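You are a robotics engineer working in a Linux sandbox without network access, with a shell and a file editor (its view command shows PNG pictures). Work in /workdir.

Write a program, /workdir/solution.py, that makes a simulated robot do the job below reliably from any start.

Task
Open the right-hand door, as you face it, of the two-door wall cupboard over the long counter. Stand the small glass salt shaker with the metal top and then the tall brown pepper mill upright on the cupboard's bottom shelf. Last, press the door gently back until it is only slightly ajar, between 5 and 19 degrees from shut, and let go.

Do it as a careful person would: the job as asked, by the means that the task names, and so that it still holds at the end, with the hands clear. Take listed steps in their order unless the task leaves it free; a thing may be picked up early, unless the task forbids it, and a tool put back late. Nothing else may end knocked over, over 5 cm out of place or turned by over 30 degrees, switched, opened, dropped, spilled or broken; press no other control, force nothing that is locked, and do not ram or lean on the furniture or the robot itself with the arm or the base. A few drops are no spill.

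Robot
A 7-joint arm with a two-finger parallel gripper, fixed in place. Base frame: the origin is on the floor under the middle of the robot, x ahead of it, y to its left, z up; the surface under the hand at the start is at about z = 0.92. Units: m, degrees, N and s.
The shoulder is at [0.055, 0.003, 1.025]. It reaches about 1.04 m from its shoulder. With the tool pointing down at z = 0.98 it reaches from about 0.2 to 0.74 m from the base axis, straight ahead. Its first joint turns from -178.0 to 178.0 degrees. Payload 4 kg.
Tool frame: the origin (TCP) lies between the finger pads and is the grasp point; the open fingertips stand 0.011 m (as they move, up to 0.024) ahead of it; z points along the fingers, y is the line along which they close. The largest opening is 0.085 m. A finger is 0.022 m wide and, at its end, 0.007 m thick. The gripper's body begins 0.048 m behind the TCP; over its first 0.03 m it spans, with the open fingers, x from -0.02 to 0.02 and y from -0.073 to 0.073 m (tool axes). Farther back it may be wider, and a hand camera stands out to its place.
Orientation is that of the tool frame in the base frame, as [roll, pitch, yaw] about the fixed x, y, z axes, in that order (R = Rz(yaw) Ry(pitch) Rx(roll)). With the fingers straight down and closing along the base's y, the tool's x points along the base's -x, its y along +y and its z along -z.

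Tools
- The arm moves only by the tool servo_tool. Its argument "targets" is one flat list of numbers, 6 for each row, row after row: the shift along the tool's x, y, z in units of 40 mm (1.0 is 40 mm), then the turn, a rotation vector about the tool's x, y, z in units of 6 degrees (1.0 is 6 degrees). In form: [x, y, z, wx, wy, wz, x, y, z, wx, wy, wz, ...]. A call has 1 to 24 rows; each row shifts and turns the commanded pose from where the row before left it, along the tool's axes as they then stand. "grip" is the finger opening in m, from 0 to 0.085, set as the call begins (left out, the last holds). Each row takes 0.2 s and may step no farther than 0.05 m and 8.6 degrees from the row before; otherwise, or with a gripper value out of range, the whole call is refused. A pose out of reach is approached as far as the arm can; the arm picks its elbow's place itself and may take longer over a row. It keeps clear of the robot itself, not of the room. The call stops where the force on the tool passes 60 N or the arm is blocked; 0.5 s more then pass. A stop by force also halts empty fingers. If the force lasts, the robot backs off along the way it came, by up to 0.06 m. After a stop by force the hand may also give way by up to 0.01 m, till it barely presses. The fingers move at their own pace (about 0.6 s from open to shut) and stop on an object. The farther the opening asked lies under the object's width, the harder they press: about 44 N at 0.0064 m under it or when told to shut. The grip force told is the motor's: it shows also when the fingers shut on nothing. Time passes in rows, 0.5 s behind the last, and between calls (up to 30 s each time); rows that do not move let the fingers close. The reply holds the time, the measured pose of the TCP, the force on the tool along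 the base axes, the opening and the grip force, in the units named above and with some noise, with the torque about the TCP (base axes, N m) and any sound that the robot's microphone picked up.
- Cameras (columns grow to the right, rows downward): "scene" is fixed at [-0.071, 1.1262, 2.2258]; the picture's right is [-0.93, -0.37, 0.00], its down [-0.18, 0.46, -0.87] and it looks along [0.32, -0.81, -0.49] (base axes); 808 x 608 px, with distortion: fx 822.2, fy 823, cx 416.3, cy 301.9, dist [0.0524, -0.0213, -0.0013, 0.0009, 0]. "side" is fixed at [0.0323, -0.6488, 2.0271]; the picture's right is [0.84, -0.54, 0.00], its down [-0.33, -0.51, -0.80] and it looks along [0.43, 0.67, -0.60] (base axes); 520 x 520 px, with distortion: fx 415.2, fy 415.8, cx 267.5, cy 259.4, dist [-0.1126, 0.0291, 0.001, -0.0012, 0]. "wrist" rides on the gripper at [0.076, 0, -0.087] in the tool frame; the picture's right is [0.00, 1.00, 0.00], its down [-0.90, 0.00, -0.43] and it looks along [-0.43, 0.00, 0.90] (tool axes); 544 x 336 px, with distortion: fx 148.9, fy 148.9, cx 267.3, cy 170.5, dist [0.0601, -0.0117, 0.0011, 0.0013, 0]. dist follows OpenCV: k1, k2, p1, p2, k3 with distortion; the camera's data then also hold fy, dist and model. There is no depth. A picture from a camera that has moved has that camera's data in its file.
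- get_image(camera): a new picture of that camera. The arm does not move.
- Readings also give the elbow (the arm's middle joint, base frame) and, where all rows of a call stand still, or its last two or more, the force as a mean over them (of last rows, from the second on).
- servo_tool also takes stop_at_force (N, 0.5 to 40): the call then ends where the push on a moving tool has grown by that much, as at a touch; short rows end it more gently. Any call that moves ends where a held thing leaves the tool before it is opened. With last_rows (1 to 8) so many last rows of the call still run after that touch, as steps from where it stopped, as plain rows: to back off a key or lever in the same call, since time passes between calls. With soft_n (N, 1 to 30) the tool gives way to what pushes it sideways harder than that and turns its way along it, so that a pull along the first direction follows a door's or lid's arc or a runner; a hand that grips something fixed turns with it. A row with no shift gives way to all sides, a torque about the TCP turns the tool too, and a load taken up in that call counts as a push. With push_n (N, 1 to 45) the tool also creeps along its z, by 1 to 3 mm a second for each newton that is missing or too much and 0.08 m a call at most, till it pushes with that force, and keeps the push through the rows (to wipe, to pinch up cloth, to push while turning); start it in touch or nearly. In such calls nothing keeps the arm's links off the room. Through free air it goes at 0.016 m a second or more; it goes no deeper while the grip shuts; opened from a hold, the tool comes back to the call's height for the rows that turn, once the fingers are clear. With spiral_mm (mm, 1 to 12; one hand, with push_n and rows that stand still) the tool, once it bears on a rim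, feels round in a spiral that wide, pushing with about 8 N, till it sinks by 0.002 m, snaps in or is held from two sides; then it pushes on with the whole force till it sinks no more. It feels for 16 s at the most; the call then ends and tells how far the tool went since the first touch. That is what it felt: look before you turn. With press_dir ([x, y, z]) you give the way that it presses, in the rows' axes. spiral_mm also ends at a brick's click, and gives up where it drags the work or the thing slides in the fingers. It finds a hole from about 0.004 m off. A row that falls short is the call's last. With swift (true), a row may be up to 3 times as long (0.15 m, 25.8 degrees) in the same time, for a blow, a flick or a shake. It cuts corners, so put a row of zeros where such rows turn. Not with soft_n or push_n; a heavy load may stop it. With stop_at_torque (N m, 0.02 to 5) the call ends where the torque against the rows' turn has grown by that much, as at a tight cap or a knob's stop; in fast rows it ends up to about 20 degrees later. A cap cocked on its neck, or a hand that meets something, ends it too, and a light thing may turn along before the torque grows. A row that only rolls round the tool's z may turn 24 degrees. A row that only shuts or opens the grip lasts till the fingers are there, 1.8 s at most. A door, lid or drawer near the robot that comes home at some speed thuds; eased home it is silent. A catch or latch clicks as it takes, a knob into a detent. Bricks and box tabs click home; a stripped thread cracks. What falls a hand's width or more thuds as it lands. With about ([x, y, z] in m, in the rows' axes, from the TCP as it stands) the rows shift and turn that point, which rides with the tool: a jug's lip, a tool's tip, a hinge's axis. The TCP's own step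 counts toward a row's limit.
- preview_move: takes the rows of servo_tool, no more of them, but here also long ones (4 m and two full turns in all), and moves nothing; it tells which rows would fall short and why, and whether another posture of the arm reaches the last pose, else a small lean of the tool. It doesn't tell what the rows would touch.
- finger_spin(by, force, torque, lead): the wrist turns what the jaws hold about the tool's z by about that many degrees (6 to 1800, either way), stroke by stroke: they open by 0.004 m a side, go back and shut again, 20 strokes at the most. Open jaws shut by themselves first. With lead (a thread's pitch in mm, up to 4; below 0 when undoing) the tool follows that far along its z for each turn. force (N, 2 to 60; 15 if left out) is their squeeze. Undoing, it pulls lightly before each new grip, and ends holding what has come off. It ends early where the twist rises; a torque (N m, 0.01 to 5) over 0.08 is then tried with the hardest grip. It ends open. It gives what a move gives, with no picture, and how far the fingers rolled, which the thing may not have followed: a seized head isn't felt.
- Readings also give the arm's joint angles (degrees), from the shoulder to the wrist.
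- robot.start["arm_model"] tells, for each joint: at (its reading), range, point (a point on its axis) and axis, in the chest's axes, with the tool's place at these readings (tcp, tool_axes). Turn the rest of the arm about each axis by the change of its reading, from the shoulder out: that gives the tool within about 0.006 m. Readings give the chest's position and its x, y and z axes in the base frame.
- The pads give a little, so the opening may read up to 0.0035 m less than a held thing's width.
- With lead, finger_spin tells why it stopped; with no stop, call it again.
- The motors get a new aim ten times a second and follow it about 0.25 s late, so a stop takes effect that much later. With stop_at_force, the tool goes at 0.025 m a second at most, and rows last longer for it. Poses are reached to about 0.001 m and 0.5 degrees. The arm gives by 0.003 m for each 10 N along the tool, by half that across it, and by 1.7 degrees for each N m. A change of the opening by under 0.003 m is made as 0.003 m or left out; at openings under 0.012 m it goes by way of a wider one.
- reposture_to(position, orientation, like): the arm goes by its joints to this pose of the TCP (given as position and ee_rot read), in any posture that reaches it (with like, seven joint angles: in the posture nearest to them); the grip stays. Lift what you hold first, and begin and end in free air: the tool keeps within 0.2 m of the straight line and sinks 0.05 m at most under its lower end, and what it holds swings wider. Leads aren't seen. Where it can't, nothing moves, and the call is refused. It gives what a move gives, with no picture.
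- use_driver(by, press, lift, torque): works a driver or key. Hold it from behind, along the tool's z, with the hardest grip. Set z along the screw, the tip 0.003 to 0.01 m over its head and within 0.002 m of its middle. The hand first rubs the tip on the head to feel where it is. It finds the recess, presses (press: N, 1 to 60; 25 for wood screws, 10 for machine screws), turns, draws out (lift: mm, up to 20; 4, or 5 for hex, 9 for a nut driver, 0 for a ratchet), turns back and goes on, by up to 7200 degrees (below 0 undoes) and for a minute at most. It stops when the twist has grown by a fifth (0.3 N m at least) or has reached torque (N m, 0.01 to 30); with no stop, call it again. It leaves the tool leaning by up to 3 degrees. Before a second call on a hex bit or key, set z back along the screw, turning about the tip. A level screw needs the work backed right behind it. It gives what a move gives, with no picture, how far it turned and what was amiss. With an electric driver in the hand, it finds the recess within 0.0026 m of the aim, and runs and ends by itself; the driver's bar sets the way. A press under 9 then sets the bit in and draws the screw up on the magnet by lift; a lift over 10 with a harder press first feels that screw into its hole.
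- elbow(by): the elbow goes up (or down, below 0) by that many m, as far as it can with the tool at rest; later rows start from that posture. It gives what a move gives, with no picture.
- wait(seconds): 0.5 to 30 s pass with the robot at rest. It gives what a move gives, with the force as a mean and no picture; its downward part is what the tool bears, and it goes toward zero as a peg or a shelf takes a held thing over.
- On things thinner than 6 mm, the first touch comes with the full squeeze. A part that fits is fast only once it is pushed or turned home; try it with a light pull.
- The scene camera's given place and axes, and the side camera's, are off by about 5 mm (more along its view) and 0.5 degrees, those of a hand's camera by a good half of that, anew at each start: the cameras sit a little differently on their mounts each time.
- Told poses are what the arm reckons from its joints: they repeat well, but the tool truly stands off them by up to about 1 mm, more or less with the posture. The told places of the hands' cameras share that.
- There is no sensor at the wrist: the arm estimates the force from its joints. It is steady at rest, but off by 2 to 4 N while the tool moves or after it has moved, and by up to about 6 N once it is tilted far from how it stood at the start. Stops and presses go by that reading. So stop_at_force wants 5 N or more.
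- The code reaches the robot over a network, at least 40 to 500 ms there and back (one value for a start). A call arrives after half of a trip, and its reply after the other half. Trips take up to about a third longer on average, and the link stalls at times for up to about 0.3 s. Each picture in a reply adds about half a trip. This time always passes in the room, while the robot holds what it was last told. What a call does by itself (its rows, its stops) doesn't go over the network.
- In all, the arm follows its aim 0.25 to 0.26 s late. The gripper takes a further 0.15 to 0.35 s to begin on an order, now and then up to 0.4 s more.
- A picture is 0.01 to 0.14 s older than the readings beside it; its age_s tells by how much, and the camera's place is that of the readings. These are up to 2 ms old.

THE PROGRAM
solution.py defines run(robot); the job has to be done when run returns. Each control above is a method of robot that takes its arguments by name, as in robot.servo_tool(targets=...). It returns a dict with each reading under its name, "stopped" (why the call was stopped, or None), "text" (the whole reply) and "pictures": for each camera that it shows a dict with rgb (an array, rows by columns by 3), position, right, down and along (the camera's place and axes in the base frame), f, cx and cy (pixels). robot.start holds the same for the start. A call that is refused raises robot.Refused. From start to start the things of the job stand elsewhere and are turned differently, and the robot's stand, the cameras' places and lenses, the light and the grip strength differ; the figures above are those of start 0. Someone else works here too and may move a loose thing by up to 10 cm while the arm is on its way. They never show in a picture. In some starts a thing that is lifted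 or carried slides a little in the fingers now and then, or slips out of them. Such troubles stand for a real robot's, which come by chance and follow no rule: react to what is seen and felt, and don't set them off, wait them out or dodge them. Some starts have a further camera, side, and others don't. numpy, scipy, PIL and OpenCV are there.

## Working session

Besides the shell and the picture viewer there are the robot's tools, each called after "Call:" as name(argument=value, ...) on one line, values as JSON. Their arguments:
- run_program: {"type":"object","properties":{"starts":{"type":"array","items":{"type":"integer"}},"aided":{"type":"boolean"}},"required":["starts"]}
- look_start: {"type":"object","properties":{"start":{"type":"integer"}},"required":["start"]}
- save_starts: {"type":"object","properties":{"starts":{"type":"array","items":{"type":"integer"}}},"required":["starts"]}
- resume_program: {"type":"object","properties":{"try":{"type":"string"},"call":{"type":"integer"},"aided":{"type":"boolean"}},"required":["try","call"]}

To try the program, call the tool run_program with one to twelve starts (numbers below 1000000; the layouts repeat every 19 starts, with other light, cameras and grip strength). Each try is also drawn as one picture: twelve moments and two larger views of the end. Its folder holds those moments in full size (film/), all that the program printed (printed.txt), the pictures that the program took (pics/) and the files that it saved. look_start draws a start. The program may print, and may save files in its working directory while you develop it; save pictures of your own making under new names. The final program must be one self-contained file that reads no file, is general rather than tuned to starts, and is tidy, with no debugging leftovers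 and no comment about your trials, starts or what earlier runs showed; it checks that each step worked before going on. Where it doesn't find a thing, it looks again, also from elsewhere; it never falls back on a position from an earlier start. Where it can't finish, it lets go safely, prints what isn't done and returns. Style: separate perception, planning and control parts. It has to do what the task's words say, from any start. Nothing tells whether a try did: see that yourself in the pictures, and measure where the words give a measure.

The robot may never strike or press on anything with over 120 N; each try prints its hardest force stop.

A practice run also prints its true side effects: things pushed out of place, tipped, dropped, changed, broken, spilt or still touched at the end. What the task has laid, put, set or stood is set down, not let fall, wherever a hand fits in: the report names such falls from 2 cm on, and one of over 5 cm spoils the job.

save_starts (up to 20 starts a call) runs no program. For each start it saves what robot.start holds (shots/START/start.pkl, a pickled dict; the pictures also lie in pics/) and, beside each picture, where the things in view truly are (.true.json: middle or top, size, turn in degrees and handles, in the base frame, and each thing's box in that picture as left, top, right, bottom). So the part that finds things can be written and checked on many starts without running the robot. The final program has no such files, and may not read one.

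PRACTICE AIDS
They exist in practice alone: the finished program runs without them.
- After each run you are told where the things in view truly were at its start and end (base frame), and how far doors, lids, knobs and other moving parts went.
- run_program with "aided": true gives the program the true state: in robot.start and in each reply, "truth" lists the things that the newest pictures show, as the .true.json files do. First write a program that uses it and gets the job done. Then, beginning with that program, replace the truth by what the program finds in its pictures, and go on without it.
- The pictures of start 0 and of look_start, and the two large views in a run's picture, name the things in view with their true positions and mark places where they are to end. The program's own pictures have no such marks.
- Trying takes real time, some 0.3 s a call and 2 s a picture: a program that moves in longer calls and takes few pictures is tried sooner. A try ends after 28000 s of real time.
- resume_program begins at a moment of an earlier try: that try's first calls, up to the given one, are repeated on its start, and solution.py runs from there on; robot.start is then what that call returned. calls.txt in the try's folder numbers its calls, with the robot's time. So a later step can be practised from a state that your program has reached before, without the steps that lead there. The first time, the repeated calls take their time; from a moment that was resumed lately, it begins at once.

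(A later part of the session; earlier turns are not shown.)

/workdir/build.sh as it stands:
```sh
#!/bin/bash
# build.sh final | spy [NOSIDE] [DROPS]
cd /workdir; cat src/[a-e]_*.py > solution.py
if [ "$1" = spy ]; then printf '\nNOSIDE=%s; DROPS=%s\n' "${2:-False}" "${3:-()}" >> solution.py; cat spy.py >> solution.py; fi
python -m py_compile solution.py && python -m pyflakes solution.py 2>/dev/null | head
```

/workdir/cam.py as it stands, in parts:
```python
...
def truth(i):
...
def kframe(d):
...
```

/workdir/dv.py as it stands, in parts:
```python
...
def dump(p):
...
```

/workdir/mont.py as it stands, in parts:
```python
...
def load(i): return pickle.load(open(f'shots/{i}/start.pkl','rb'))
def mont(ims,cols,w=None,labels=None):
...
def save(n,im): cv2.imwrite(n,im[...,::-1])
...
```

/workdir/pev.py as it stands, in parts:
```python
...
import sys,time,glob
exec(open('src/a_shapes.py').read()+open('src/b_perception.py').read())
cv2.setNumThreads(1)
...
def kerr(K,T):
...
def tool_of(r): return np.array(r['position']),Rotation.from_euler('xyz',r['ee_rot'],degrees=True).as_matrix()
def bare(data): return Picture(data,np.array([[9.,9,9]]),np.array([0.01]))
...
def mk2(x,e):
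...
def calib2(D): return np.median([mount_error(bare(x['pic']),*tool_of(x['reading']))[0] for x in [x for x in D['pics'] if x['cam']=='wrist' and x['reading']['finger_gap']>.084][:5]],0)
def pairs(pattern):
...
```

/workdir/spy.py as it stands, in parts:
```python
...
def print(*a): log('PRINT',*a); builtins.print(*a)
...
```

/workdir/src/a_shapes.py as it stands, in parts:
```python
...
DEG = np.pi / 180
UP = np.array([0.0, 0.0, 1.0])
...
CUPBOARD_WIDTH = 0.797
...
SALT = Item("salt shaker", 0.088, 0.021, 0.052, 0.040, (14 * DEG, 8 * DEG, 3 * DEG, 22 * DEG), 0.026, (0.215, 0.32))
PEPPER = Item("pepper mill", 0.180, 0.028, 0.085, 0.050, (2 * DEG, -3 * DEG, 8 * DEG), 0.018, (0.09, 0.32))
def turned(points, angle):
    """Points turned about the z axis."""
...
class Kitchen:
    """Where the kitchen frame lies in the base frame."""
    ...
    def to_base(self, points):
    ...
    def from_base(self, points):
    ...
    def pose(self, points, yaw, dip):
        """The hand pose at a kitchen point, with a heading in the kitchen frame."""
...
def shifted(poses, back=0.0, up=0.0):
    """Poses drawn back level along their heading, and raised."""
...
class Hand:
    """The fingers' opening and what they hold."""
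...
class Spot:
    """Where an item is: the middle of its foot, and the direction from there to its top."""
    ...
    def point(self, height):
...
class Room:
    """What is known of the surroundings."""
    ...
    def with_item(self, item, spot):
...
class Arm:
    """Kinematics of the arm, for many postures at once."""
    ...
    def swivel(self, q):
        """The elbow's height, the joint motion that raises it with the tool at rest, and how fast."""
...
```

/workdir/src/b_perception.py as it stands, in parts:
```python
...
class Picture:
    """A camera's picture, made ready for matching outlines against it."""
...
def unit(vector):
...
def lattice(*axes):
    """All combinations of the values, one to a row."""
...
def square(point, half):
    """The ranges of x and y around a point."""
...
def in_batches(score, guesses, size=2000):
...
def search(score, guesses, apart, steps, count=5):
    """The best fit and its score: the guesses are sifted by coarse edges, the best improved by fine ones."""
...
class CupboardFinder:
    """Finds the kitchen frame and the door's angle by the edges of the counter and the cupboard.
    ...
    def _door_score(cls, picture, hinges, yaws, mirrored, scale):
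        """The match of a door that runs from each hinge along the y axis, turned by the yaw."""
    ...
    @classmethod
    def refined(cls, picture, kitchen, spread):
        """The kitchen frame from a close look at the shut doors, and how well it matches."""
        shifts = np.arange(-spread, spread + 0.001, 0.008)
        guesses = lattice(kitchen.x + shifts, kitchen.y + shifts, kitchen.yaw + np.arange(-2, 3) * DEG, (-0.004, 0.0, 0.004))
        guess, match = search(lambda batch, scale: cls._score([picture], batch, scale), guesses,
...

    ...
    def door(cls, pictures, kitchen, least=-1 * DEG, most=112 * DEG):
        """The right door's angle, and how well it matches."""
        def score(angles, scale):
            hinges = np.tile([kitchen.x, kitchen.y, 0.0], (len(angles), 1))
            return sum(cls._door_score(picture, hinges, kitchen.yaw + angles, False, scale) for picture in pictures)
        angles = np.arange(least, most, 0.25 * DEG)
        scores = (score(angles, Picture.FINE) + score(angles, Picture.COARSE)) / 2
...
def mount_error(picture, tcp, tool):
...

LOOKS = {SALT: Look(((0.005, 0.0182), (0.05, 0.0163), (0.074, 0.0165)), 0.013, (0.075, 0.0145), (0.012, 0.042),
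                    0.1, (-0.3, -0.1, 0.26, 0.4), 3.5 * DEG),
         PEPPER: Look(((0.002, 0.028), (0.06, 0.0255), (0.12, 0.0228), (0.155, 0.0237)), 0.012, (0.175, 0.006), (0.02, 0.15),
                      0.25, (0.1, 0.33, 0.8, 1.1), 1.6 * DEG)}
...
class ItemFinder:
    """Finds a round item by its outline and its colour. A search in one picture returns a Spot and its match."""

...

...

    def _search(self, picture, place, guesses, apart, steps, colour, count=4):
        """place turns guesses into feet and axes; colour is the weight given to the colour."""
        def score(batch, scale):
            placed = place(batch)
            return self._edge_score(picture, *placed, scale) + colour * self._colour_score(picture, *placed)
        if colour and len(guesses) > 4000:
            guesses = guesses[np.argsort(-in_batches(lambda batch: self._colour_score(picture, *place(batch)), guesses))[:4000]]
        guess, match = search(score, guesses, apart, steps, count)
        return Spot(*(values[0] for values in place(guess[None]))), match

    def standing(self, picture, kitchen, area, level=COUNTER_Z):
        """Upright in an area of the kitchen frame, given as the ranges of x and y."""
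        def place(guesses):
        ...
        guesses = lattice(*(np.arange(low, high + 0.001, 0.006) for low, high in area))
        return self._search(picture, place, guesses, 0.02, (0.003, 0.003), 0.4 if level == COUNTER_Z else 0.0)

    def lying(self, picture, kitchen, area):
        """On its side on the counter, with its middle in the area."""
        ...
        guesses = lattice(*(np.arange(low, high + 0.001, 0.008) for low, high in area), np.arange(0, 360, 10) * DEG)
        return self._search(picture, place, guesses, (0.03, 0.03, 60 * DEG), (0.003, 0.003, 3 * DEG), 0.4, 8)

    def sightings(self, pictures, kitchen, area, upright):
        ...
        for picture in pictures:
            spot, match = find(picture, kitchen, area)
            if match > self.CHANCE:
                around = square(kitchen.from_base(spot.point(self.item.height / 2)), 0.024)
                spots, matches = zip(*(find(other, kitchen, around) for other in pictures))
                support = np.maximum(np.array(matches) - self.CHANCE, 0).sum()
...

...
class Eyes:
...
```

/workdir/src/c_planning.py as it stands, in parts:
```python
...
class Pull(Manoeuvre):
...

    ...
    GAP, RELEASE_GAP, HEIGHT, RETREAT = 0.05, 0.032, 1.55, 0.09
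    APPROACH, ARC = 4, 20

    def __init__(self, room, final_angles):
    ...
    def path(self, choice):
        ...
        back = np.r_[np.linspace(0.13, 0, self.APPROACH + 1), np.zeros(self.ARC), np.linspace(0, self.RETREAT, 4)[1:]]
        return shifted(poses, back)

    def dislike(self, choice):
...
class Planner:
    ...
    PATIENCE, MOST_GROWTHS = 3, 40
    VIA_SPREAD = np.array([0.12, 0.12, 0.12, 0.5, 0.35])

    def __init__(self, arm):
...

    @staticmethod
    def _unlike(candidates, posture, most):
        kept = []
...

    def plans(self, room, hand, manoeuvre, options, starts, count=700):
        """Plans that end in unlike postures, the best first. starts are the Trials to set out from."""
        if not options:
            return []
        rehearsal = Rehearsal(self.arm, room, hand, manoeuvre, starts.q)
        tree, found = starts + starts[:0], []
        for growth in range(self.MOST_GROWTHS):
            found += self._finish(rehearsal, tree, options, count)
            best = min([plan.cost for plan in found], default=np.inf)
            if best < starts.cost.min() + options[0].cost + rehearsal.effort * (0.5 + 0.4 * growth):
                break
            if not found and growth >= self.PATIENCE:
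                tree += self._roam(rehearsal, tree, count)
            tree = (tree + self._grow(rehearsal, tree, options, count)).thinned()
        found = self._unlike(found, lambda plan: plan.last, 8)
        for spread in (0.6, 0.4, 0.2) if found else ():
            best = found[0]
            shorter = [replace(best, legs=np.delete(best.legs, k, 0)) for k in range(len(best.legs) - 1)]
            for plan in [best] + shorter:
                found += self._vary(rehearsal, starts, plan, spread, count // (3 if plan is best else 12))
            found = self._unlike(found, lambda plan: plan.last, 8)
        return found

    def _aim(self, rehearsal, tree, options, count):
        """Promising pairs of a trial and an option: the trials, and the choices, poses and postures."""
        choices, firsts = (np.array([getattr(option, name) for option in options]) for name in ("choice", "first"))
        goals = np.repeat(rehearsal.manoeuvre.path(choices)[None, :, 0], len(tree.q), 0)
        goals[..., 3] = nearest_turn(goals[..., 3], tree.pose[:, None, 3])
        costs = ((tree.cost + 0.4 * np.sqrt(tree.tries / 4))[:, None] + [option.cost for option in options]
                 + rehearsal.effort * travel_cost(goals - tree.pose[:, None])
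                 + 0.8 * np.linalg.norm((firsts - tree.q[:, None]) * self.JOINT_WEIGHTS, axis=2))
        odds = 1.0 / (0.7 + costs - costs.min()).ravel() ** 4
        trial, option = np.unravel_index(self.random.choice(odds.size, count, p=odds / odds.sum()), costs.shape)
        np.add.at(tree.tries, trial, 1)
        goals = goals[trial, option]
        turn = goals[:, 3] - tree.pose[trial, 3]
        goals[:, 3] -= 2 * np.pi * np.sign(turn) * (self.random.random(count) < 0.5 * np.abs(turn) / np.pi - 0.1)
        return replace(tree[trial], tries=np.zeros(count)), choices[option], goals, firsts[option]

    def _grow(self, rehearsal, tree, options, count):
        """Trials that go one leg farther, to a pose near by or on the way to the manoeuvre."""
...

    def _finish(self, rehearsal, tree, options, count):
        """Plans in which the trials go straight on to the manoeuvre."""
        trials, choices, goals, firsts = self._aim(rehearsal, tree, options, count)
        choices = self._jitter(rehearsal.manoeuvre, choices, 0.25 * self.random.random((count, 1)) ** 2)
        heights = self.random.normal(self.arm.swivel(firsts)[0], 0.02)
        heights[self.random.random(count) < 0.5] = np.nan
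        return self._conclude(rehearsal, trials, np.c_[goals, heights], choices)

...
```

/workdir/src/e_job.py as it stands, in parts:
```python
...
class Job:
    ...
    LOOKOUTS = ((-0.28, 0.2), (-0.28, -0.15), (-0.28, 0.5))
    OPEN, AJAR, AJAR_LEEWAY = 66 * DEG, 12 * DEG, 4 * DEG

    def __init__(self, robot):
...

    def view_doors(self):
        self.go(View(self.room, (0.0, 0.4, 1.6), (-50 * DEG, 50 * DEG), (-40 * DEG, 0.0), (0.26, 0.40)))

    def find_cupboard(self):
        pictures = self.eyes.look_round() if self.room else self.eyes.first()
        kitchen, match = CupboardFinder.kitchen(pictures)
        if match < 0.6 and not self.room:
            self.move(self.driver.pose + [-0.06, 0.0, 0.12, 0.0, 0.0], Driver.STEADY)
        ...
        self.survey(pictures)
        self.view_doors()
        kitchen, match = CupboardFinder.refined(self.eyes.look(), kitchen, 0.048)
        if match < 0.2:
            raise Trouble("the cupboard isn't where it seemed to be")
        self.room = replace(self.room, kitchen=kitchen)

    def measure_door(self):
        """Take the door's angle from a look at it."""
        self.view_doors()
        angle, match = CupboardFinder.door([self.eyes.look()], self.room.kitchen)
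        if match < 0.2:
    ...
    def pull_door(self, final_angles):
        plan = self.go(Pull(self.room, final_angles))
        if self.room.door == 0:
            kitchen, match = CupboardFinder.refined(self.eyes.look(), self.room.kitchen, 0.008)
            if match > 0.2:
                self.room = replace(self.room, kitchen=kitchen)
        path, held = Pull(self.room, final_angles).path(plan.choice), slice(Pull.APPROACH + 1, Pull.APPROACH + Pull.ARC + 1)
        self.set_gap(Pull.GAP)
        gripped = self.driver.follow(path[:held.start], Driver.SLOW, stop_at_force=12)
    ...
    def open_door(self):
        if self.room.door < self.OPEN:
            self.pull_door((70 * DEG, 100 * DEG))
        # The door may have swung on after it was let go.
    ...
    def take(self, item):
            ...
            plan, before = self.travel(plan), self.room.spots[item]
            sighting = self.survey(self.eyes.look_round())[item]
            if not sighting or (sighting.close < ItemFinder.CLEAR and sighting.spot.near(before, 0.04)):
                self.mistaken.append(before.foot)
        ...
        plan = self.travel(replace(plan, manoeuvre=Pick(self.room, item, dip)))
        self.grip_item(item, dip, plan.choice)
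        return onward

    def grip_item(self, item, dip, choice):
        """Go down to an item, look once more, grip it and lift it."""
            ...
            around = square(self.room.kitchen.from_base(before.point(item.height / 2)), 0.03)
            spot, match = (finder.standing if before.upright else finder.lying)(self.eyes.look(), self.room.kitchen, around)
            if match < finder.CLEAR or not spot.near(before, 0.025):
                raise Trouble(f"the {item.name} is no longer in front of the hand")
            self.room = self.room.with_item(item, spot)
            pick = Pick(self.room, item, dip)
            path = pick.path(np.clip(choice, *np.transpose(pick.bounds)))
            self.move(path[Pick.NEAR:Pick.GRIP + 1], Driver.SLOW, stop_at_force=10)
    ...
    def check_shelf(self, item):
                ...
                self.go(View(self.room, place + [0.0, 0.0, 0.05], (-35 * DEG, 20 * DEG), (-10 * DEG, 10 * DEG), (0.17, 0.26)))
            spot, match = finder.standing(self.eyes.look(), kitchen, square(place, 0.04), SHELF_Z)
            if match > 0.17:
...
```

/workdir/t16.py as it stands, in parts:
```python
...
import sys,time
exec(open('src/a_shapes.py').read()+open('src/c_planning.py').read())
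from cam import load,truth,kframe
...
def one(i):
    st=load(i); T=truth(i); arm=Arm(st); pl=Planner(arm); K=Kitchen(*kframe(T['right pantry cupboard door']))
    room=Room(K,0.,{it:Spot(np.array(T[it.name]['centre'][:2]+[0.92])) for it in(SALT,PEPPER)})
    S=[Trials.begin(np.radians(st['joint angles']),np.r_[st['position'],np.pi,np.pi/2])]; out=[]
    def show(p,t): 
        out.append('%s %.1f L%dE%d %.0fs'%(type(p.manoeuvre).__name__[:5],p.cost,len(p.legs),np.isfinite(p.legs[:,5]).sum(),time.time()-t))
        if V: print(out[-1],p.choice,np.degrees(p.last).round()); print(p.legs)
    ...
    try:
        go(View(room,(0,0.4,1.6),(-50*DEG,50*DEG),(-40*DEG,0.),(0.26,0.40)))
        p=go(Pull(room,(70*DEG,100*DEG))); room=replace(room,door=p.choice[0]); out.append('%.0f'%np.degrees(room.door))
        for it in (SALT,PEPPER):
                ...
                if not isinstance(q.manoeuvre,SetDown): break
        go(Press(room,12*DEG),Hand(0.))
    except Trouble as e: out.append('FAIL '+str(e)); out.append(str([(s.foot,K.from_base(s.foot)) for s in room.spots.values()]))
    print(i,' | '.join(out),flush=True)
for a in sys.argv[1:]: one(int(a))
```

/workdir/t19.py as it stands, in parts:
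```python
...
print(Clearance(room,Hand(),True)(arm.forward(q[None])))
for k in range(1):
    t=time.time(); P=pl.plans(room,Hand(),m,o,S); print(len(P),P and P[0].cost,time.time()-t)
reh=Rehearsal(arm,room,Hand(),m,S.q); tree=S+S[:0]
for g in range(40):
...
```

```bash
cd /workdir && cat > t21.py <<'E'
exec(open('t17.py').read().split("if __name__")[0])
for i in [0,1,2]+list(range(4,19)):
    st=load(i); T=truth(i); K=Kitchen(*kframe(T['right pantry cupboard door']))
    c=[np.array(T[it.name]['centre']) for it in(SALT,PEPPER)]
    print(i,'K %.3f %.3f %3.0f'%(K.x,K.y,K.yaw/DEG),'base',K.from_base([0,0,0])[:2],'salt',c[0][:2],K.from_base(c[0])[:2],'pep',c[1][:2],K.from_base(c[1])[:2],'d %.2f'%np.linalg.norm((c[0]-c[1])[:2]),np.round(st['position'],2),np.round(st['joint angles']).astype(int))
E
python t21.py
```

```text
0 K 0.718 -0.298  -0 base [-0.718  0.298] salt [ 0.493 -0.118] [-0.225  0.18 ] pep [ 0.324 -0.163] [-0.394  0.135] d 0.17 [ 0.37 -0.05  1.13] [-119  -25  -74   90  -24   97 -136]
1 K 0.718 -0.098  -0 base [-0.718  0.098] salt [0.372 0.076] [-0.346  0.174] pep [ 0.518 -0.065] [-0.2    0.033] d 0.20 [ 0.48 -0.12  1.13] [   2   18   26   71   -8   93 -157]
2 K 0.718 -0.098  -0 base [-0.718  0.098] salt [0.45  0.102] [-0.268  0.2  ] pep [ 0.469 -0.156] [-0.249 -0.058] d 0.26 [0.49 0.07 1.13] [-24  25 -55  69  20  95 153]
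4 K 0.668 -0.148   0 base [-0.668  0.148] salt [0.372 0.289] [-0.296  0.437] pep [ 0.271 -0.044] [-0.397  0.104] d 0.35 [0.49 0.1  1.13] [-18  24 -50  70  18  94 152]
5 K 0.618 0.002   0 base [-0.618 -0.002] salt [0.252 0.12 ] [-0.366  0.118] pep [0.226 0.015] [-0.392  0.013] d 0.11 [ 0.37 -0.04  1.13] [-124  -34  -66   90  -32  103 -126]
6 K 0.718 -0.098  -0 base [-0.718  0.098] salt [0.307 0.052] [-0.411  0.15 ] pep [ 0.401 -0.083] [-0.317  0.015] d 0.16 [0.49 0.07 1.13] [-23  25 -55  69  20  95 153]
7 K 0.618 -0.398   0 base [-0.618  0.398] salt [0.287 0.058] [-0.331  0.456] pep [ 0.4  -0.36] [-0.218  0.038] d 0.43 [ 0.49 -0.11  1.13] [   3   18   26   71   -8   93 -158]
8 K 0.618 -0.198   0 base [-0.618  0.198] salt [0.394 0.115] [-0.224  0.313] pep [ 0.333 -0.189] [-0.285  0.009] d 0.31 [0.37 0.03 1.13] [ -57   36 -111   90   34  102  130]
9 K 0.668 -0.548   0 base [-0.668  0.548] salt [ 0.261 -0.421] [-0.407  0.127] pep [ 0.395 -0.614] [-0.273 -0.066] d 0.23 [ 0.37 -0.02  1.13] [ 85 -11  76  93  11  90 171]
10 K 0.618 -0.098   0 base [-0.618  0.098] salt [0.372 0.252] [-0.246  0.35 ] pep [0.293 0.014] [-0.325  0.112] d 0.25 [ 0.49 -0.09  1.13] [   0   17   16   71   -5   92 -164]
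11 K 0.618 -0.198   0 base [-0.618  0.198] salt [0.339 0.338] [-0.279  0.536] pep [0.36  0.129] [-0.258  0.327] d 0.21 [0.49 0.1  1.13] [-18  24 -50  70  18  94 152]
12 K 0.718 0.102  -0 base [-0.718 -0.102] salt [0.34  0.475] [-0.378  0.373] pep [0.516 0.249] [-0.202  0.147] d 0.29 [0.37 0.02 1.13] [  78   27  114   93  -25   98 -145]
13 K 0.789 0.155  45 base [-0.668  0.448] salt [0.56  0.074] [-0.219  0.105] pep [ 0.397 -0.028] [-0.407  0.148] d 0.19 [ 0.37 -0.03  1.13] [-117  -28  -71   90  -27   99 -136]
14 K 0.618 -0.198   0 base [-0.618  0.198] salt [ 0.223 -0.01 ] [-0.395  0.188] pep [ 0.265 -0.131] [-0.353  0.067] d 0.13 [0.37 0.   1.13] [-111  -27  -72   90  -26   98 -143]
15 K 0.668 -0.148   0 base [-0.668  0.148] salt [0.327 0.204] [-0.341  0.352] pep [ 0.323 -0.091] [-0.345  0.057] d 0.30 [0.49 0.08 1.13] [-22  25 -54  70  20  95 153]
16 K 0.568 -0.048  -0 base [-0.568  0.048] salt [ 0.239 -0.065] [-0.329 -0.017] pep [ 0.187 -0.137] [-0.381 -0.089] d 0.09 [ 0.37 -0.05  1.13] [ 97 -29  70  93  27  97 154]
17 K 0.618 -0.298   0 base [-0.618  0.298] salt [ 0.298 -0.245] [-0.32   0.053] pep [ 0.3   -0.489] [-0.318 -0.191] d 0.24 [ 0.49 -0.09  1.13] [  -1   17   16   71   -5   92 -164]
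18 K 0.789 0.226  45 base [-0.718  0.398] salt [ 0.549 -0.011] [-0.337  0.002] pep [0.506 0.075] [-0.307  0.093] d 0.10 [ 0.37 -0.    1.13] [-112  -27  -72   90  -26   98 -142]
```

```bash
cd /workdir && python - <<'E'
s=open('src/c_planning.py').read()
a=s.index("    def plans(self"); b=s.index("    @staticmethod\n    def _level(")
s=s[:a]+'''    def plans(self, room, hand, manoeuvre, options, starts, count=700):
        """Plans that end in unlike postures, the best first. starts are the Trials to set out from."""
        if not options:
            return []
        rehearsal = Rehearsal(self.arm, room, hand, manoeuvre, starts.q)
        tree, found, thrift = starts + starts[:0], [], 1.0
        for growth in range(self.MOST_GROWTHS):
            found += self._finish(rehearsal, self._aim(rehearsal, tree, options, thrift, count))
            best = min([plan.cost for plan in found], default=np.inf)
            if best < starts.cost.min() + options[0].cost + rehearsal.effort * (0.5 + 0.4 * growth):
                break
            tree += self._advance(rehearsal, self._aim(rehearsal, tree, options, thrift, count))
            if not found and growth >= self.PATIENCE:       # a long way round will have to do
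                tree, thrift = tree + self._roam(rehearsal, tree, count), 0.7 * thrift
            tree = tree.thinned()
        found = self._unlike(found, lambda plan: plan.last, 8)
        for spread in (0.6, 0.4, 0.2) * (1 if thrift == 1 else 3) if found else ():
            best = found[0]
            shorter = [replace(best, legs=np.delete(best.legs, k, 0)) for k in range(len(best.legs) - 1)]
            for plan in [best] + shorter:
                found += self._vary(rehearsal, starts, plan, spread, count // (3 if plan is best else 12))
            found = self._unlike(found, lambda plan: plan.last, 8)
        return found

    def _aim(self, rehearsal, tree, options, thrift, count):
        """Promising pairs of a trial and an option: the trials, and the choices, poses and postures."""
        choices, firsts = (np.array([getattr(option, name) for option in options]) for name in ("choice", "first"))
        goals = np.repeat(rehearsal.manoeuvre.path(choices)[None, :, 0], len(tree.q), 0)
        goals[..., 3] = nearest_turn(goals[..., 3], tree.pose[:, None, 3])
        costs = (thrift * (tree.cost[:, None] + [option.cost for option in options])
                 + 0.4 * np.sqrt(tree.tries / 4)[:, None] + rehearsal.effort * travel_cost(goals - tree.pose[:, None])
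                 + 0.8 * np.linalg.norm((firsts - tree.q[:, None]) * self.JOINT_WEIGHTS, axis=2))
        odds = 1.0 / (0.7 + costs - costs.min()).ravel() ** 4
        trial, option = np.unravel_index(self.random.choice(odds.size, count, p=odds / odds.sum()), costs.shape)
        np.add.at(tree.tries, trial, 1)
        goals = goals[trial, option]
        turn = goals[:, 3] - tree.pose[trial, 3]
        goals[:, 3] -= 2 * np.pi * np.sign(turn) * (self.random.random(count) < 0.5 * np.abs(turn) / np.pi - 0.1)
        return tree[trial], choices[option], goals, firsts[option]

    def _advance(self, rehearsal, aims):
        """Trials that go one leg farther, about towards the manoeuvre."""
        trials, _, goals, _ = aims
        share = self.random.uniform(-0.6, 1.0, (len(goals), 1))
        share = np.where(self.random.random(goals.shape) < (0, 0, 0, 0.3, 0.3), self.random.uniform(-0.6, 1.4, goals.shape), share)
        return self._branch(rehearsal, trials, trials.pose + np.clip(share, 0, 1) * (goals - trials.pose))

    def _roam(self, rehearsal, tree, count):
        """Trials that go one leg farther in any direction, mostly from where few have been."""
        _, cells, crowds = np.unique(np.round(tree.q[:, :3] / 0.45), axis=0, return_inverse=True, return_counts=True)
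        odds = 1.0 / crowds[cells.ravel()] ** 2
        trials = tree[self.random.choice(odds.size, count, p=odds / odds.sum())]
        return self._branch(rehearsal, trials, trials.pose)

    def _branch(self, rehearsal, trials, poses):
        """Those of the trials that get to somewhere near the poses, some with a change of the elbow's height."""
        count = len(poses)
        vias = self.random.normal(poses, self.random.uniform(0.2, 2.0, (count, 1)) * self.VIA_SPREAD)
        vias[:, 2] = np.minimum(vias[:, 2], self.HIGHEST_VIA)
        stay = self.random.random(count) < 0.1
        vias[stay] = trials.pose[stay]
        heights = self.arm.swivel(trials.q)[0] + self.random.normal(0, 0.1, count)
        heights[~stay & (self.random.random(count) < 0.6)] = np.nan
        rehearsal.travel(trials, np.c_[self._level(rehearsal.hand, vias, trials.pose), heights])
        trials.tries[:] = 0
        return trials[trials.alive]

'''+s[b:]
s=s.replace('''    def _finish(self, rehearsal, tree, options, count):
        """Plans in which the trials go straight on to the manoeuvre."""
        trials, choices, goals, firsts = self._aim(rehearsal, tree, options, count)
        choices = self._jitter(rehearsal.manoeuvre, choices, 0.25 * self.random.random((count, 1)) ** 2)
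        heights = self.random.normal(self.arm.swivel(firsts)[0], 0.02)
        heights[self.random.random(count) < 0.5] = np.nan
''','''    def _finish(self, rehearsal, aims):
        """Plans in which the trials go straight on to the manoeuvre."""
        trials, choices, goals, firsts = aims
        choices = self._jitter(rehearsal.manoeuvre, choices, 0.25 * self.random.random((len(goals), 1)) ** 2)
        heights = self.random.normal(self.arm.swivel(firsts)[0], 0.02)
        heights[self.random.random(len(goals)) < 0.5] = np.nan
''')
s=s.replace("    VIA_SPREAD = np.array([0.12, 0.12, 0.12, 0.5, 0.35])\n","    VIA_SPREAD, HIGHEST_VIA = np.array([0.12, 0.12, 0.12, 0.5, 0.35]), 1.85\n")
open('src/c_planning.py','w').write(s)
s=open('t19.py').read()
s=s[:s.index("reh=Rehearsal")].replace("range(1):\n    t=","range(5):\n    t=").replace("P and P[0].cost","P and (P[0].cost,len(P[0].legs))")
open('t19.py','w').write(s)
E
python t19.py | tail -5
```

```text
3 (np.float64(5.434769556112771), 8) 15.538774490356445
8 (np.float64(6.775417639665181), 7) 22.68364715576172
3 (np.float64(4.418090736605869), 5) 12.96357274055481
2 (np.float64(5.648772331580121), 5) 14.271915197372437
5 (np.float64(5.788748185495943), 6) 17.521889209747314
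```

```bash
cd /workdir && cat dv.py | head -20; cat > q3.py <<'E'
exec(open('pev.py').read())
ims=[]
for d in sorted(glob.glob('runs/01[01]*')):
    D=dump(d); W=[x for x in D['pics'] if x['cam']=='wrist']; T=kframe(D['pics'][0]['truth']['right pantry cupboard door'])
    B=[x for x in W if x['tag'].endswith('pull_door')]
    if not B: continue
    B=B[0]; e=np.median([mount_error(bare(x['pic']),*tool_of(x['reading']))[0] for x in (W[0],B)],0); K0=Kitchen(*W[1]['kitchen']); out=[]
    rng=np.random.default_rng(0)
    for K in (K0,Kitchen(T[0]+.03,T[1]-.03,T[2]+.015),Kitchen(T[0]-.03,T[1]+.04,T[2]-.015)):
        K1,m=CupboardFinder.refined(mk2(B,e),K,0.048); out.append('%s %.2f'%(kerr(K1,T),m))
    print(d[-2:],(e*1000).round(1),kerr(K0,T),*out); ims.append(B['pic']['rgb'])
save('v/a.png',mont(ims[:6],3))
E
python q3.py
```

```text
import pickle,sys,numpy as np,cv2
from mont import mont,save
def dump(p):
    D=pickle.load(open(p+'/dump.pkl','rb'))
    for x in D['pics']:
        x['pic']['rgb']=cv2.imdecode(x['pic']['rgb'],1)
    return D
if __name__=='__main__':
    D=dump(sys.argv[1]); W=[x for x in D['pics'] if x['cam']=='wrist']
    print(len(W),[x['tag'] for x in W])
    for k in range(0,len(W),9):
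        save('v/w%d.png'%(k//9),mont([x['pic']['rgb'] for x in W[k:k+9]],3,None,[x['tag'] for x in W[k:k+9]]))
52 [ 2.  -1.3 -1.5] [7.6 1.2 0.4] [5.1 3.5 0.4] 0.32 [0.1 2.1 0.4] 0.32 [ 4.8  3.4 -0.2] 0.32
53 [3.3 3.3 0.8] [ -2.4 -13.8  -0.2] [ 1.2  0.2 -0.2] 0.33 [1.2 0.2 0.4] 0.33 [ 1.3  0.  -0.5] 0.33
54 [-1.   0.  -1.6] [ -5.6 -10.   -0.1] [5.7 4.2 0.2] 0.31 [6.  4.2 0.7] 0.31 [ 6.   3.8 -0.1] 0.31
55 [1.5 1.2 0. ] [ 3.5 -2.5  0. ] [4.4 0.1 0. ] 0.33 [4.1 0.1 0.5] 0.33 [ 4.5  0.3 -0.4] 0.33
56 [-4.2  2.9  5.9] [ 3.  -0.9  0.1] [ 0.7  2.4 -0.1] 0.33 [0.9 2.4 0.4] 0.33 [ 0.7  2.4 -0.5] 0.33
57 [ 0.7  3.6 -3.6] [ 2.  -6.5  0. ] [4.5 1.  0.1] 0.32 [4.7 1.1 0.5] 0.32 [ 7.   2.3 -0.2] 0.32
58 [-1.  -0.2 -1.6] [-12.1   4.2  -0.4] [ 1.6  1.3 -0.1] 0.28 [1.7 1.1 0.5] 0.28 [ 1.4  1.4 -0.4] 0.28
59 [ 3.8 -0.6 -2. ] [-4.6 -1.9  0.6] [0.6 0.9 0.2] 0.30 [0.6 1.  0.3] 0.31 [ 0.3  0.9 -0.5] 0.30
61 [ 3.8 -0.3 -1.4] [-3.9  1.   0.1] [1.4 2.1 0. ] 0.32 [1.3 2.  0.4] 0.32 [ 1.6  2.3 -0.5] 0.32
```

```bash
cd /workdir && cat > q4.py <<'E'
exec(open('pev.py').read())
from dataclasses import replace
data=[(d,it,A,B,np.array(t['centre'])) for d,it,A,B,K,t,x in pairs('runs/01[01]*') if t['tilt']<20]
def fit(F,P,c):
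    def score(g,scale):
        feet=np.c_[g,np.full(len(g),.92)]; ax=np.tile(UP,(len(g),1)); return sum(F._edge_score(p,feet,ax,scale) for p in P)/len(P)
    return score
for it in (PEPPER,SALT):
    L=LOOKS[it]; x0=np.r_[np.ravel(L.profile),L.rounding,L.knob]; n=len(L.profile)*2
    def mkF(x):
        LOOKS[it]=replace(L,profile=tuple(map(tuple,x[:n].reshape(-1,2))),rounding=x[n],knob=tuple(x[n+1:])); return ItemFinder(it)
    off=lattice(np.arange(-2,3)*.001,np.arange(-2,3)*.001)
    def val(x):
        F=mkF(x); return np.mean([fit(F,[p],c)(c[:2]+off,Picture.FINE).max() for d,i,A,B,c in data if i is it for p in (A,B,B)])
    def report(x):
        F=mkF(x)
        for name,sel in(('high',(0,)),('near',(1,)),('both',(0,1))):
            E=[];M=[]
            for d,i,A,B,c in data:
                if i is not it: continue
                P=[(A,B)[k] for k in sel]
                def score(g,scale):
                    feet=np.c_[g,np.full(len(g),.92)]; ax=np.tile(UP,(len(g),1)); return sum(F._edge_score(p,feet,ax,scale)+.4*F._colour_score(p,feet,ax) for p in P)/len(P)
                g,m=search(score,lattice(c[0]+np.arange(-5,6)*.006+.002,c[1]+np.arange(-5,6)*.006+.001),.02,(.003,.003),4)
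                E.append((np.r_[g-c[:2],0]@unit((c-B.position)*[1,1,0]))*1000); M.append(m)
            print(' ',name,np.round(E,1),'m %.2f'%np.mean(M))
    x=x0.copy(); best=val(x); print(it.name,best); report(x)
    for step in(.002,.001,.001,.0005):
        for k in range(len(x)):
            for sg in(1,-1):
                for _ in range(4):
                    y=x.copy(); y[k]+=sg*step*(1 if k>=n or k%2==0 else .5); v=val(y)
                    if v>best+2e-4: x,best=y,v
                    else: break
    print(best,(x*1000).round(1),(x0*1000).round(1)); report(x)
E
python q4.py
```

```text
pepper mill 0.42591989350957815
  high [ 4.2 -0.3  5.   4.1 -1.   1.3  3.8 -3.   3.3] m 0.75
  near [ 9.3  0.9  3.5  4.8  2.5 10.9  4.2  5.3  4.4] m 0.79
  both [4.5 0.4 4.2 4.4 0.9 2.1 3.9 0.5 3.9] m 0.76
0.4630962841698879 [  2.5  27.   52.   24.5 120.   21.  153.   23.7  13.  174.5   6.5] [  2.   28.   60.   25.5 120.   22.8 155.   23.7  12.  175.    6. ]
  high [ 3.9 -0.6  5.3 -1.9 -1.   0.3 -2.5 -3.   3.3] m 0.80
  near [ 9.2 -0.8  1.6  2.9  0.3  1.1  2.7  1.8  2.5] m 0.82
  both [ 3.9 -0.9  1.6  4.1 -0.7  0.8  2.6 -1.6  2.8] m 0.80
salt shaker 0.27346464842307694
  high [-3.4 -0.6 -1.8 -1.   2.1 -9.5 -2.2 -1.5 -3.5  2. ] m 0.54
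  near [ 1.1 -0.9 -7.   1.5  1.9  0.3 -2.2 -5.  -8.4  0.8] m 0.67
  both [ 0.3 -1.6 -5.   1.5  2.2  0.2 -2.4 -3.1 -5.6 -0.2] m 0.59
0.2956309147252958 [ 5.  19.2 58.  17.3 73.5 17.  12.  73.  16.5] [ 5.  18.2 50.  16.3 74.  16.5 13.  75.  14.5]
  high [-2.6 -0.5  1.2 -1.1  3.4  0.7 -2.4  0.8 -5.4  1.8] m 0.56
  near [ 1.5  0.4  0.1  2.2  2.7  2.3  2.  -3.8  2.   2.3] m 0.69
  both [ 0.8  0.2  0.6  2.2  2.9  1.2 -1.6 -1.3 -5.7  1.6] m 0.61
```

```bash
cd /workdir && python - <<'E'
s=open('src/b_perception.py').read()
s=s.replace("((0.005, 0.0182), (0.05, 0.0163), (0.074, 0.0165)), 0.013, (0.075, 0.0145)","((0.005, 0.0192), (0.058, 0.0173), (0.0735, 0.017)), 0.012, (0.073, 0.0162)")
s=s.replace("((0.002, 0.028), (0.06, 0.0255), (0.12, 0.0228), (0.155, 0.0237)), 0.012, (0.175, 0.006)","((0.0025, 0.027), (0.052, 0.0245), (0.12, 0.0213), (0.153, 0.0237)), 0.013, (0.1745, 0.0065)")
open('src/b_perception.py','w').write(s)
E
cat > q5.py <<'E'
exec(open('pev.py').read())
ims=[]
C=CupboardFinder
for d in sorted(glob.glob('runs/01[01]*')):
    D=dump(d); W=[x for x in D['pics'] if x['cam']=='wrist']; T=kframe(D['pics'][0]['truth']['right pantry cupboard door'])
    B=[x for x in W if x['tag'].endswith('measure_door')]
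    if not B: continue
    B=B[-1]; e=calib2(D); K=Kitchen(*B['kitchen']); P=mk2(B,e); t=B['truth']['right pantry cupboard door']['now']
    a,m=C.door([P],K); a2,m2=C.door([P],Kitchen(*T))
    def score(g,scale):
        h=g[:,(0,1,2)]; yaw=np.full(len(g),K.yaw)
        return (C._door_score(P,h,yaw+g[:,3],False,scale)+C._door_score(P,h+turned([0,CUPBOARD_WIDTH,0],yaw),yaw,True,scale))/2
    s=np.arange(-1,2)*.006
    g,m3=search(score,lattice(K.x+s,K.y+s,s*.7,np.arange(0,30)*DEG),(.015,.015,.015,5*DEG),(.003,.003,.002,.6*DEG))
    print(d[-2:],'true %.1f est %.1f m%.2f | trueK %.1f m%.2f | joint %.1f m%.2f'%(t,a/DEG,m,a2/DEG,m2,g[3]/DEG,m3),((g[:3]-[T[0],T[1],0])*1000).round(1),kerr(K,T),K.from_base(P.position)); ims.append(B['pic']['rgb'])
save('v/a.png',mont(ims[:9],3))
E
python q5.py
```

```text
52 true 10.3 est 11.0 m0.25 | trueK 9.5 m0.25 | joint 10.6 m0.30 [3.3 1.9 1.2] [5.  2.7 0.4] [-0.359  0.188  1.529]
53 true 12.0 est 11.0 m0.35 | trueK 9.7 m0.35 | joint 10.6 m0.36 [ 1.1  0.8 -1.7] [ 0.9  0.9 -0.2] [-0.413  0.347  1.534]
54 true 11.7 est 11.2 m0.31 | trueK 11.5 m0.28 | joint 11.2 m0.32 [1.3 2.1 0. ] [0.4 1.3 0. ] [-0.371  0.218  1.525]
55 true 11.1 est 10.2 m0.28 | trueK 9.5 m0.31 | joint 11.2 m0.34 [-0.2 -0.1  3.7] [ 4.3  0.8 -0.1] [-0.391  0.25   1.545]
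56 true 10.7 est 10.5 m0.29 | trueK 8.0 m0.33 | joint 7.8 m0.33 [ 0.6  1.3 -0.8] [4.8 3.3 0.2] [-0.405  0.341  1.524]
57 true 10.6 est 8.2 m0.31 | trueK 8.0 m0.34 | joint 8.1 m0.31 [ 0.5 -0.9  0. ] [4.2 1.6 0.1] [-0.404  0.291  1.521]
58 true 11.2 est 9.2 m0.34 | trueK 6.7 m0.32 | joint 8.2 m0.32 [ 0.5  2.2 -0.9] [ 1.9  1.5 -0.1] [-0.41   0.327  1.524]
59 true 11.7 est 8.5 m0.32 | trueK 8.5 m0.32 | joint 8.2 m0.32 [ 2.  -0.4 -3.2] [ 0.6 -0.2  0.2] [-0.412  0.331  1.527]
61 true 11.5 est 10.5 m0.34 | trueK 9.0 m0.33 | joint 10.5 m0.33 [-0.   2.6  0.5] [ 0.7  2.3 -0.1] [-0.413  0.35   1.533]
```

View /workdir/v/a.png

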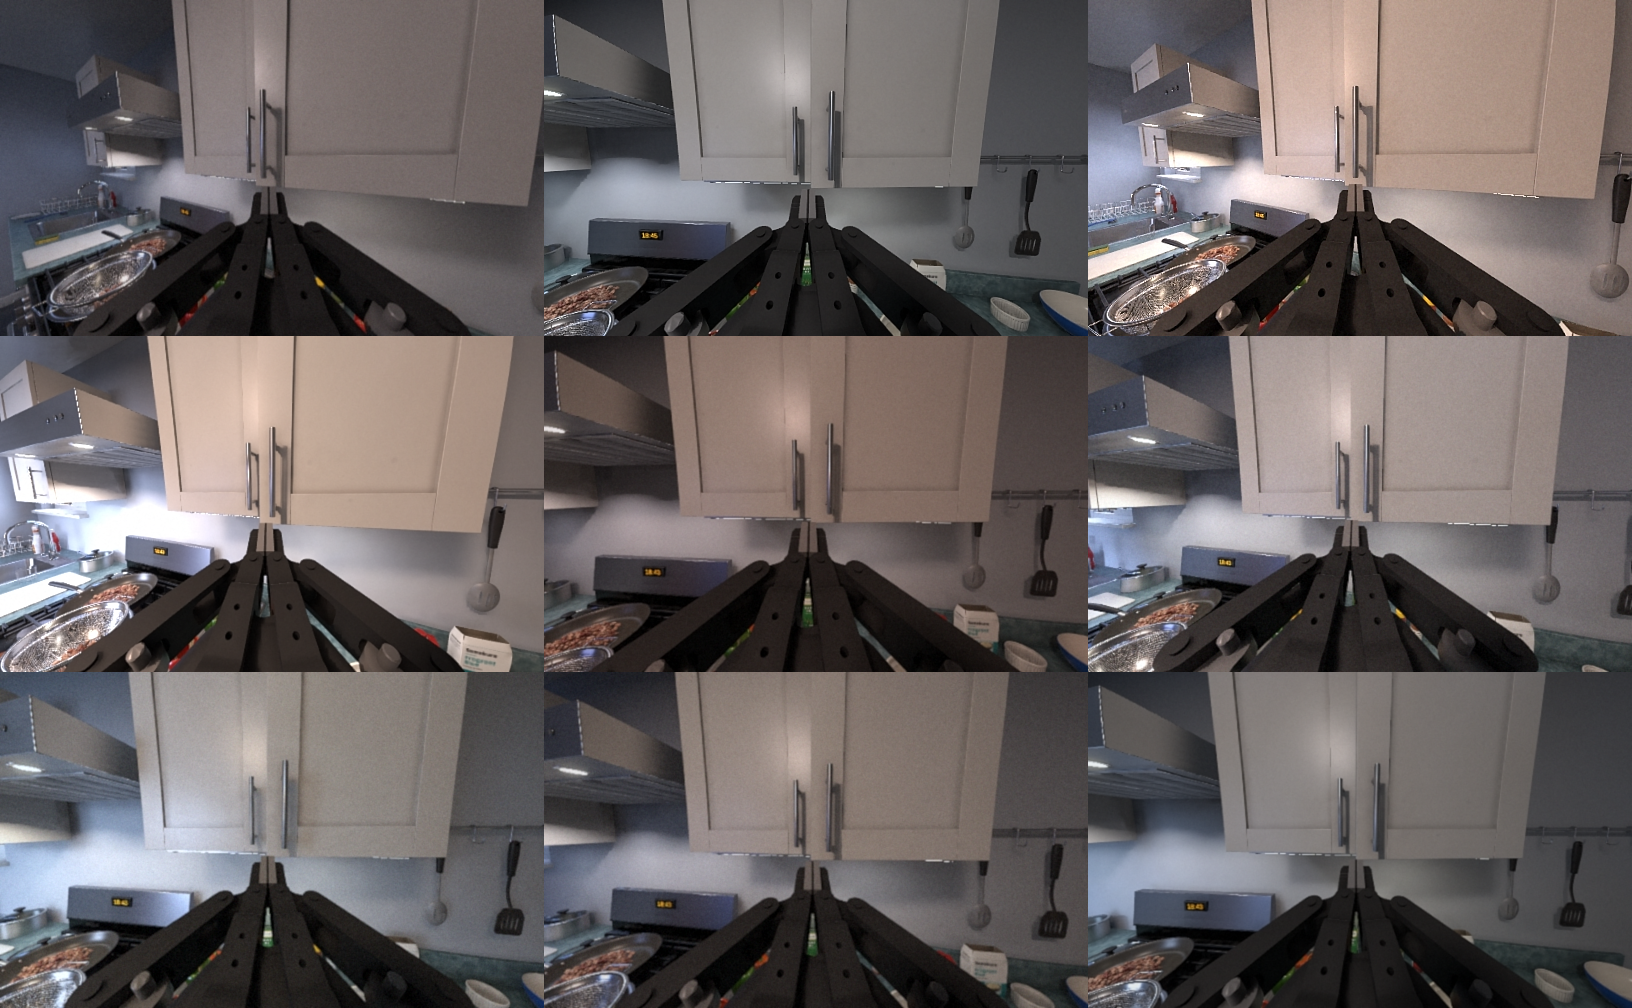

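```bash
cd /workdir && python - <<'E'
import re
def sub(f,pairs):
    s=open(f).read()
    for a,b in pairs:
        assert s.count(a)==1,(f,a,s.count(a))
        s=s.replace(a,b)
    open(f,'w').write(s)
sub('src/b_perception.py',[
('''    def refined(cls, picture, kitchen, spread):
        """The kitchen frame from a close look at the shut doors, and how well it matches."""
        shifts = np.arange(-spread, spread + 0.001, 0.008)
''','''    def refined(cls, picture, kitchen):
        """The kitchen frame from a close look at the shut doors, and how well it matches."""
        shifts = np.arange(-6, 7) * 0.008
'''),
('''            return sum(cls._door_score(picture, hinges, kitchen.yaw + angles, False, scale) for picture in pictures)
''','''            return np.mean([cls._door_score(picture, hinges, kitchen.yaw + angles, False, scale) for picture in pictures], 0)
'''),
('''A search in one picture returns a Spot and its match."""''','''A search returns a Spot and its match."""'''),
('''    def _search(self, picture, place, guesses, apart, steps, colour, count=4):''','''    def _search(self, pictures, place, guesses, apart, steps, colour, count=4):'''),
('''            return self._edge_score(picture, *placed, scale) + colour * self._colour_score(picture, *placed)
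        if colour and len(guesses) > 4000:
            guesses = guesses[np.argsort(-in_batches(lambda batch: self._colour_score(picture, *place(batch)), guesses))[:4000]]
''','''            return np.mean([self._edge_score(picture, *placed, scale) + colour * self._colour_score(picture, *placed)
                            for picture in pictures], 0)
        if colour and len(guesses) > 4000:
            likeness = in_batches(lambda batch: self._colour_score(pictures[0], *place(batch)), guesses)
            guesses = guesses[np.argsort(-likeness)[:4000]]
'''),
("def standing(self, picture, kitchen","def standing(self, pictures, kitchen"),
("self._search(picture, place, guesses, 0.02","self._search(pictures, place, guesses, 0.02"),
("def lying(self, picture, kitchen","def lying(self, pictures, kitchen"),
("self._search(picture, place, guesses, (0.03","self._search(pictures, place, guesses, (0.03"),
("spot, match = find(picture, kitchen, area)","spot, match = find([picture], kitchen, area)"),
("find(other, kitchen, around)","find([other], kitchen, around)"),
])
sub('src/c_planning.py',[
("        return shifted(poses, back)\n","        return shifted(poses, back + self.PAD_MIDDLE)\n"),
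("    APPROACH, ARC = 4, 20\n","    PAD_MIDDLE = 0.003          # how far ahead of the TCP the bar is held\n    APPROACH, ARC = 4, 20\n"),
])
sub('src/e_job.py',[
('''    def view_doors(self):
        self.go(View(self.room, (0.0, 0.4, 1.6), (-50 * DEG, 50 * DEG), (-40 * DEG, 0.0), (0.26, 0.40)))

''',''),
('''        self.view_doors()
        kitchen, match = CupboardFinder.refined(self.eyes.look(), kitchen, 0.048)
''','''        self.go(Pull(self.room, self.WIDE))
        kitchen, match = CupboardFinder.refined(self.eyes.look(), kitchen)
'''),
('''        """Take the door's angle from a look at it."""
        self.view_doors()
''','''        """Take the door's angle from a slanting look at it."""
        headings = (20 * DEG, 50 * DEG) if self.room.door < 25 * DEG else (-50 * DEG, 0.0)
        self.go(View(self.room, (0.0, 0.4, 1.6), headings, (-40 * DEG, 0.0), (0.26, 0.40)))
'''),
('''        plan = self.go(Pull(self.room, final_angles))
        if self.room.door == 0:
            kitchen, match = CupboardFinder.refined(self.eyes.look(), self.room.kitchen, 0.008)
            if match > 0.2:
                self.room = replace(self.room, kitchen=kitchen)
        path, held = Pull(self.room, final_angles).path(plan.choice), slice(Pull.APPROACH + 1, Pull.APPROACH + Pull.ARC + 1)
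''','''        path, held = self.go(Pull(self.room, final_angles)).path, slice(Pull.APPROACH + 1, Pull.APPROACH + Pull.ARC + 1)
'''),
("self.pull_door((70 * DEG, 100 * DEG))","self.pull_door(self.WIDE)"),
("    OPEN, AJAR, AJAR_LEEWAY = 66 * DEG, 12 * DEG, 4 * DEG\n","    WIDE, OPEN, AJAR, AJAR_LEEWAY = (70 * DEG, 100 * DEG), 66 * DEG, 12 * DEG, 4.5 * DEG\n"),
("            sighting = self.survey(self.eyes.look_round())[item]\n","            pictures = self.eyes.look_round()\n            sighting = self.survey(pictures)[item]\n"),
("self.grip_item(item, dip, plan.choice)","self.grip_item(item, dip, plan.choice, pictures[0])"),
("def grip_item(self, item, dip, choice):","def grip_item(self, item, dip, choice, from_above):"),
('''            spot, match = (finder.standing if before.upright else finder.lying)(self.eyes.look(), self.room.kitchen, around)
''','''            find, close = finder.standing if before.upright else finder.lying, self.eyes.look()
            spot, match = find([close], self.room.kitchen, around)
'''),
('''            self.room = self.room.with_item(item, spot)
            pick = Pick(self.room, item, dip)
''','''            around = square(self.room.kitchen.from_base(spot.point(item.height / 2)), 0.006)
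            self.room = self.room.with_item(item, find([close, from_above], self.room.kitchen, around)[0])
            pick = Pick(self.room, item, dip)
'''),
("finder.standing(self.eyes.look(), kitchen","finder.standing([self.eyes.look()], kitchen"),
])
E
grep -E '^\* door' runs/01[01]*/log.txt | cut -c1-90
```

```text
runs/010_start52/log.txt:* door 99.2 m0.89 n3 true 100.6 0.0s
runs/010_start52/log.txt:* door 11.0 m0.25 n1 true 10.3 0.0s
runs/010_start53/log.txt:* door 99.8 m0.88 n3 true 99.8 0.0s
runs/010_start53/log.txt:* door 11.0 m0.35 n1 true 12.0 0.0s
runs/011_start54/log.txt:* door 99.5 m0.81 n3 true 99.8 0.0s
runs/011_start54/log.txt:* door 11.2 m0.31 n1 true 11.7 0.0s
runs/011_start55/log.txt:* door 91.7 m0.95 n3 true 92.2 0.0s
runs/011_start55/log.txt:* door 10.2 m0.28 n1 true 11.1 0.0s
runs/011_start56/log.txt:* door 88.6 m0.75 n3 true 88.9 0.0s
runs/011_start56/log.txt:* door 10.5 m0.29 n1 true 10.7 0.0s
runs/011_start57/log.txt:* door 92.5 m0.66 n3 true 91.9 0.0s
runs/011_start57/log.txt:* door 8.5 m0.30 n1 true 10.6 0.0s
runs/011_start58/log.txt:* door 100.3 m0.75 n3 true 100.0 0.0s
runs/011_start58/log.txt:* door 9.2 m0.34 n1 true 11.2 0.0s
runs/011_start59/log.txt:* door 96.6 m0.71 n3 true 96.8 0.0s
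runs/011_start59/log.txt:* door 8.5 m0.32 n1 true 11.7 0.0s
runs/011_start61/log.txt:* door 100.0 m0.93 n3 true 99.8 0.0s
runs/011_start61/log.txt:* door 10.5 m0.34 n1 true 11.5 0.0s
```

```bash
cd /workdir && python - <<'E'
s=open('src/e_job.py').read()
s=s.replace('''        if match < 0.2:
            angle, match = CupboardFinder.door(self.eyes.look_round(), self.room.kitchen)
        if match < 0.2:
''','''        if match < 0.2:
            angle, match = CupboardFinder.door(self.eyes.look_round(), self.room.kitchen)
        if match < 0.15:
''').replace('''        if match < 0.2:
            self.measure_door()''','''        if match < 0.15:
            self.measure_door()''')
open('src/e_job.py','w').write(s)
s=open('t16.py').read()
s=s.replace('''    st=load(i); T=truth(i); arm=Arm(st); pl=Planner(arm); K=Kitchen(*kframe(T['right pantry cupboard door']))
    room=Room(K,0.,{it:Spot(np.array(T[it.name]['centre'][:2]+[0.92])) for it in(SALT,PEPPER)})
''','''    if i<1000:
        st=load(i); T=truth(i); K=Kitchen(*kframe(T['right pantry cupboard door']))
        room=Room(K,0.,{it:Spot(np.array(T[it.name]['centre'][:2]+[0.92])) for it in(SALT,PEPPER)})
    else:
        g=np.random.default_rng(i); st=load(int(g.choice([0,1,2]+list(range(4,19)))))
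        b=np.array([g.choice([-.568,-.618,-.618,-.618,-.668,-.668,-.718,-.718]),round(g.uniform(-.1,.55)*20)/20,0]); yaw=(g.choice([0,45,45]) if b[1]>.3 else g.choice([0,0,0,0,-45]) if b[1]<.05 else 0)*DEG
        K=Kitchen(*(-turned(b,yaw))[:2],yaw)
        while 1:
            s_=np.array([g.uniform(-.41,-.2),g.uniform(-.05,.55),.92]); p_=np.array([g.uniform(-.41,-.2),s_[1]+g.uniform(-.43,.1),.92]); F=K.to_base([s_,p_]); r=np.linalg.norm(F[:,:2],axis=1)
            if p_[1]>-.2 and np.linalg.norm(s_-p_)>.09 and r.min()>.22 and r.max()<.73: break
        room=Room(K,0.,{SALT:Spot(F[0]),PEPPER:Spot(F[1])})
    arm=Arm(st); pl=Planner(arm); room0=room
''').replace("        go(View(room,(0,0.4,1.6),(-50*DEG,50*DEG),(-40*DEG,0.),(0.26,0.40)))\n","").replace("        go(Press(room,12*DEG),Hand(0.))\n","        go(Press(room,12*DEG),Hand(0.)); room=replace(room,door=12*DEG); go(View(room,(0,0.4,1.6),(20*DEG,50*DEG),(-40*DEG,0.),(0.26,0.40)),Hand(0.))\n").replace("out.append(str([(s.foot,K.from_base(s.foot)) for s in room.spots.values()]))","out.append('base %s yaw %.0f '%(K.from_base([0,0,0])[:2],K.yaw/DEG)+str([K.from_base(s.foot)[:2].round(2).tolist() for s in room.spots.values()]))").replace("type(p.manoeuvre).__name__[:5]","type(p.manoeuvre).__name__[:3]").replace("'%s %.1f L%dE%d %.0fs'%(type(p.manoeuvre).__name__[:3],p.cost,len(p.legs),np.isfinite(p.legs[:,5]).sum(),time.time()-t)","'%s %.1f L%d %.0fs'%(type(p.manoeuvre).__name__[:3],p.cost,len(p.legs),time.time()-t)").replace("' | '.join","'|'.join")
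open('t16.py','w').write(s)
E
./build.sh spy True; (python t16.py $(seq 1000 1019) > o1.txt 2>&1 &) ; (python t16.py $(seq 1020 1039) > o2.txt 2>&1 &); sleep 1; echo
```

```text
(no output)
```

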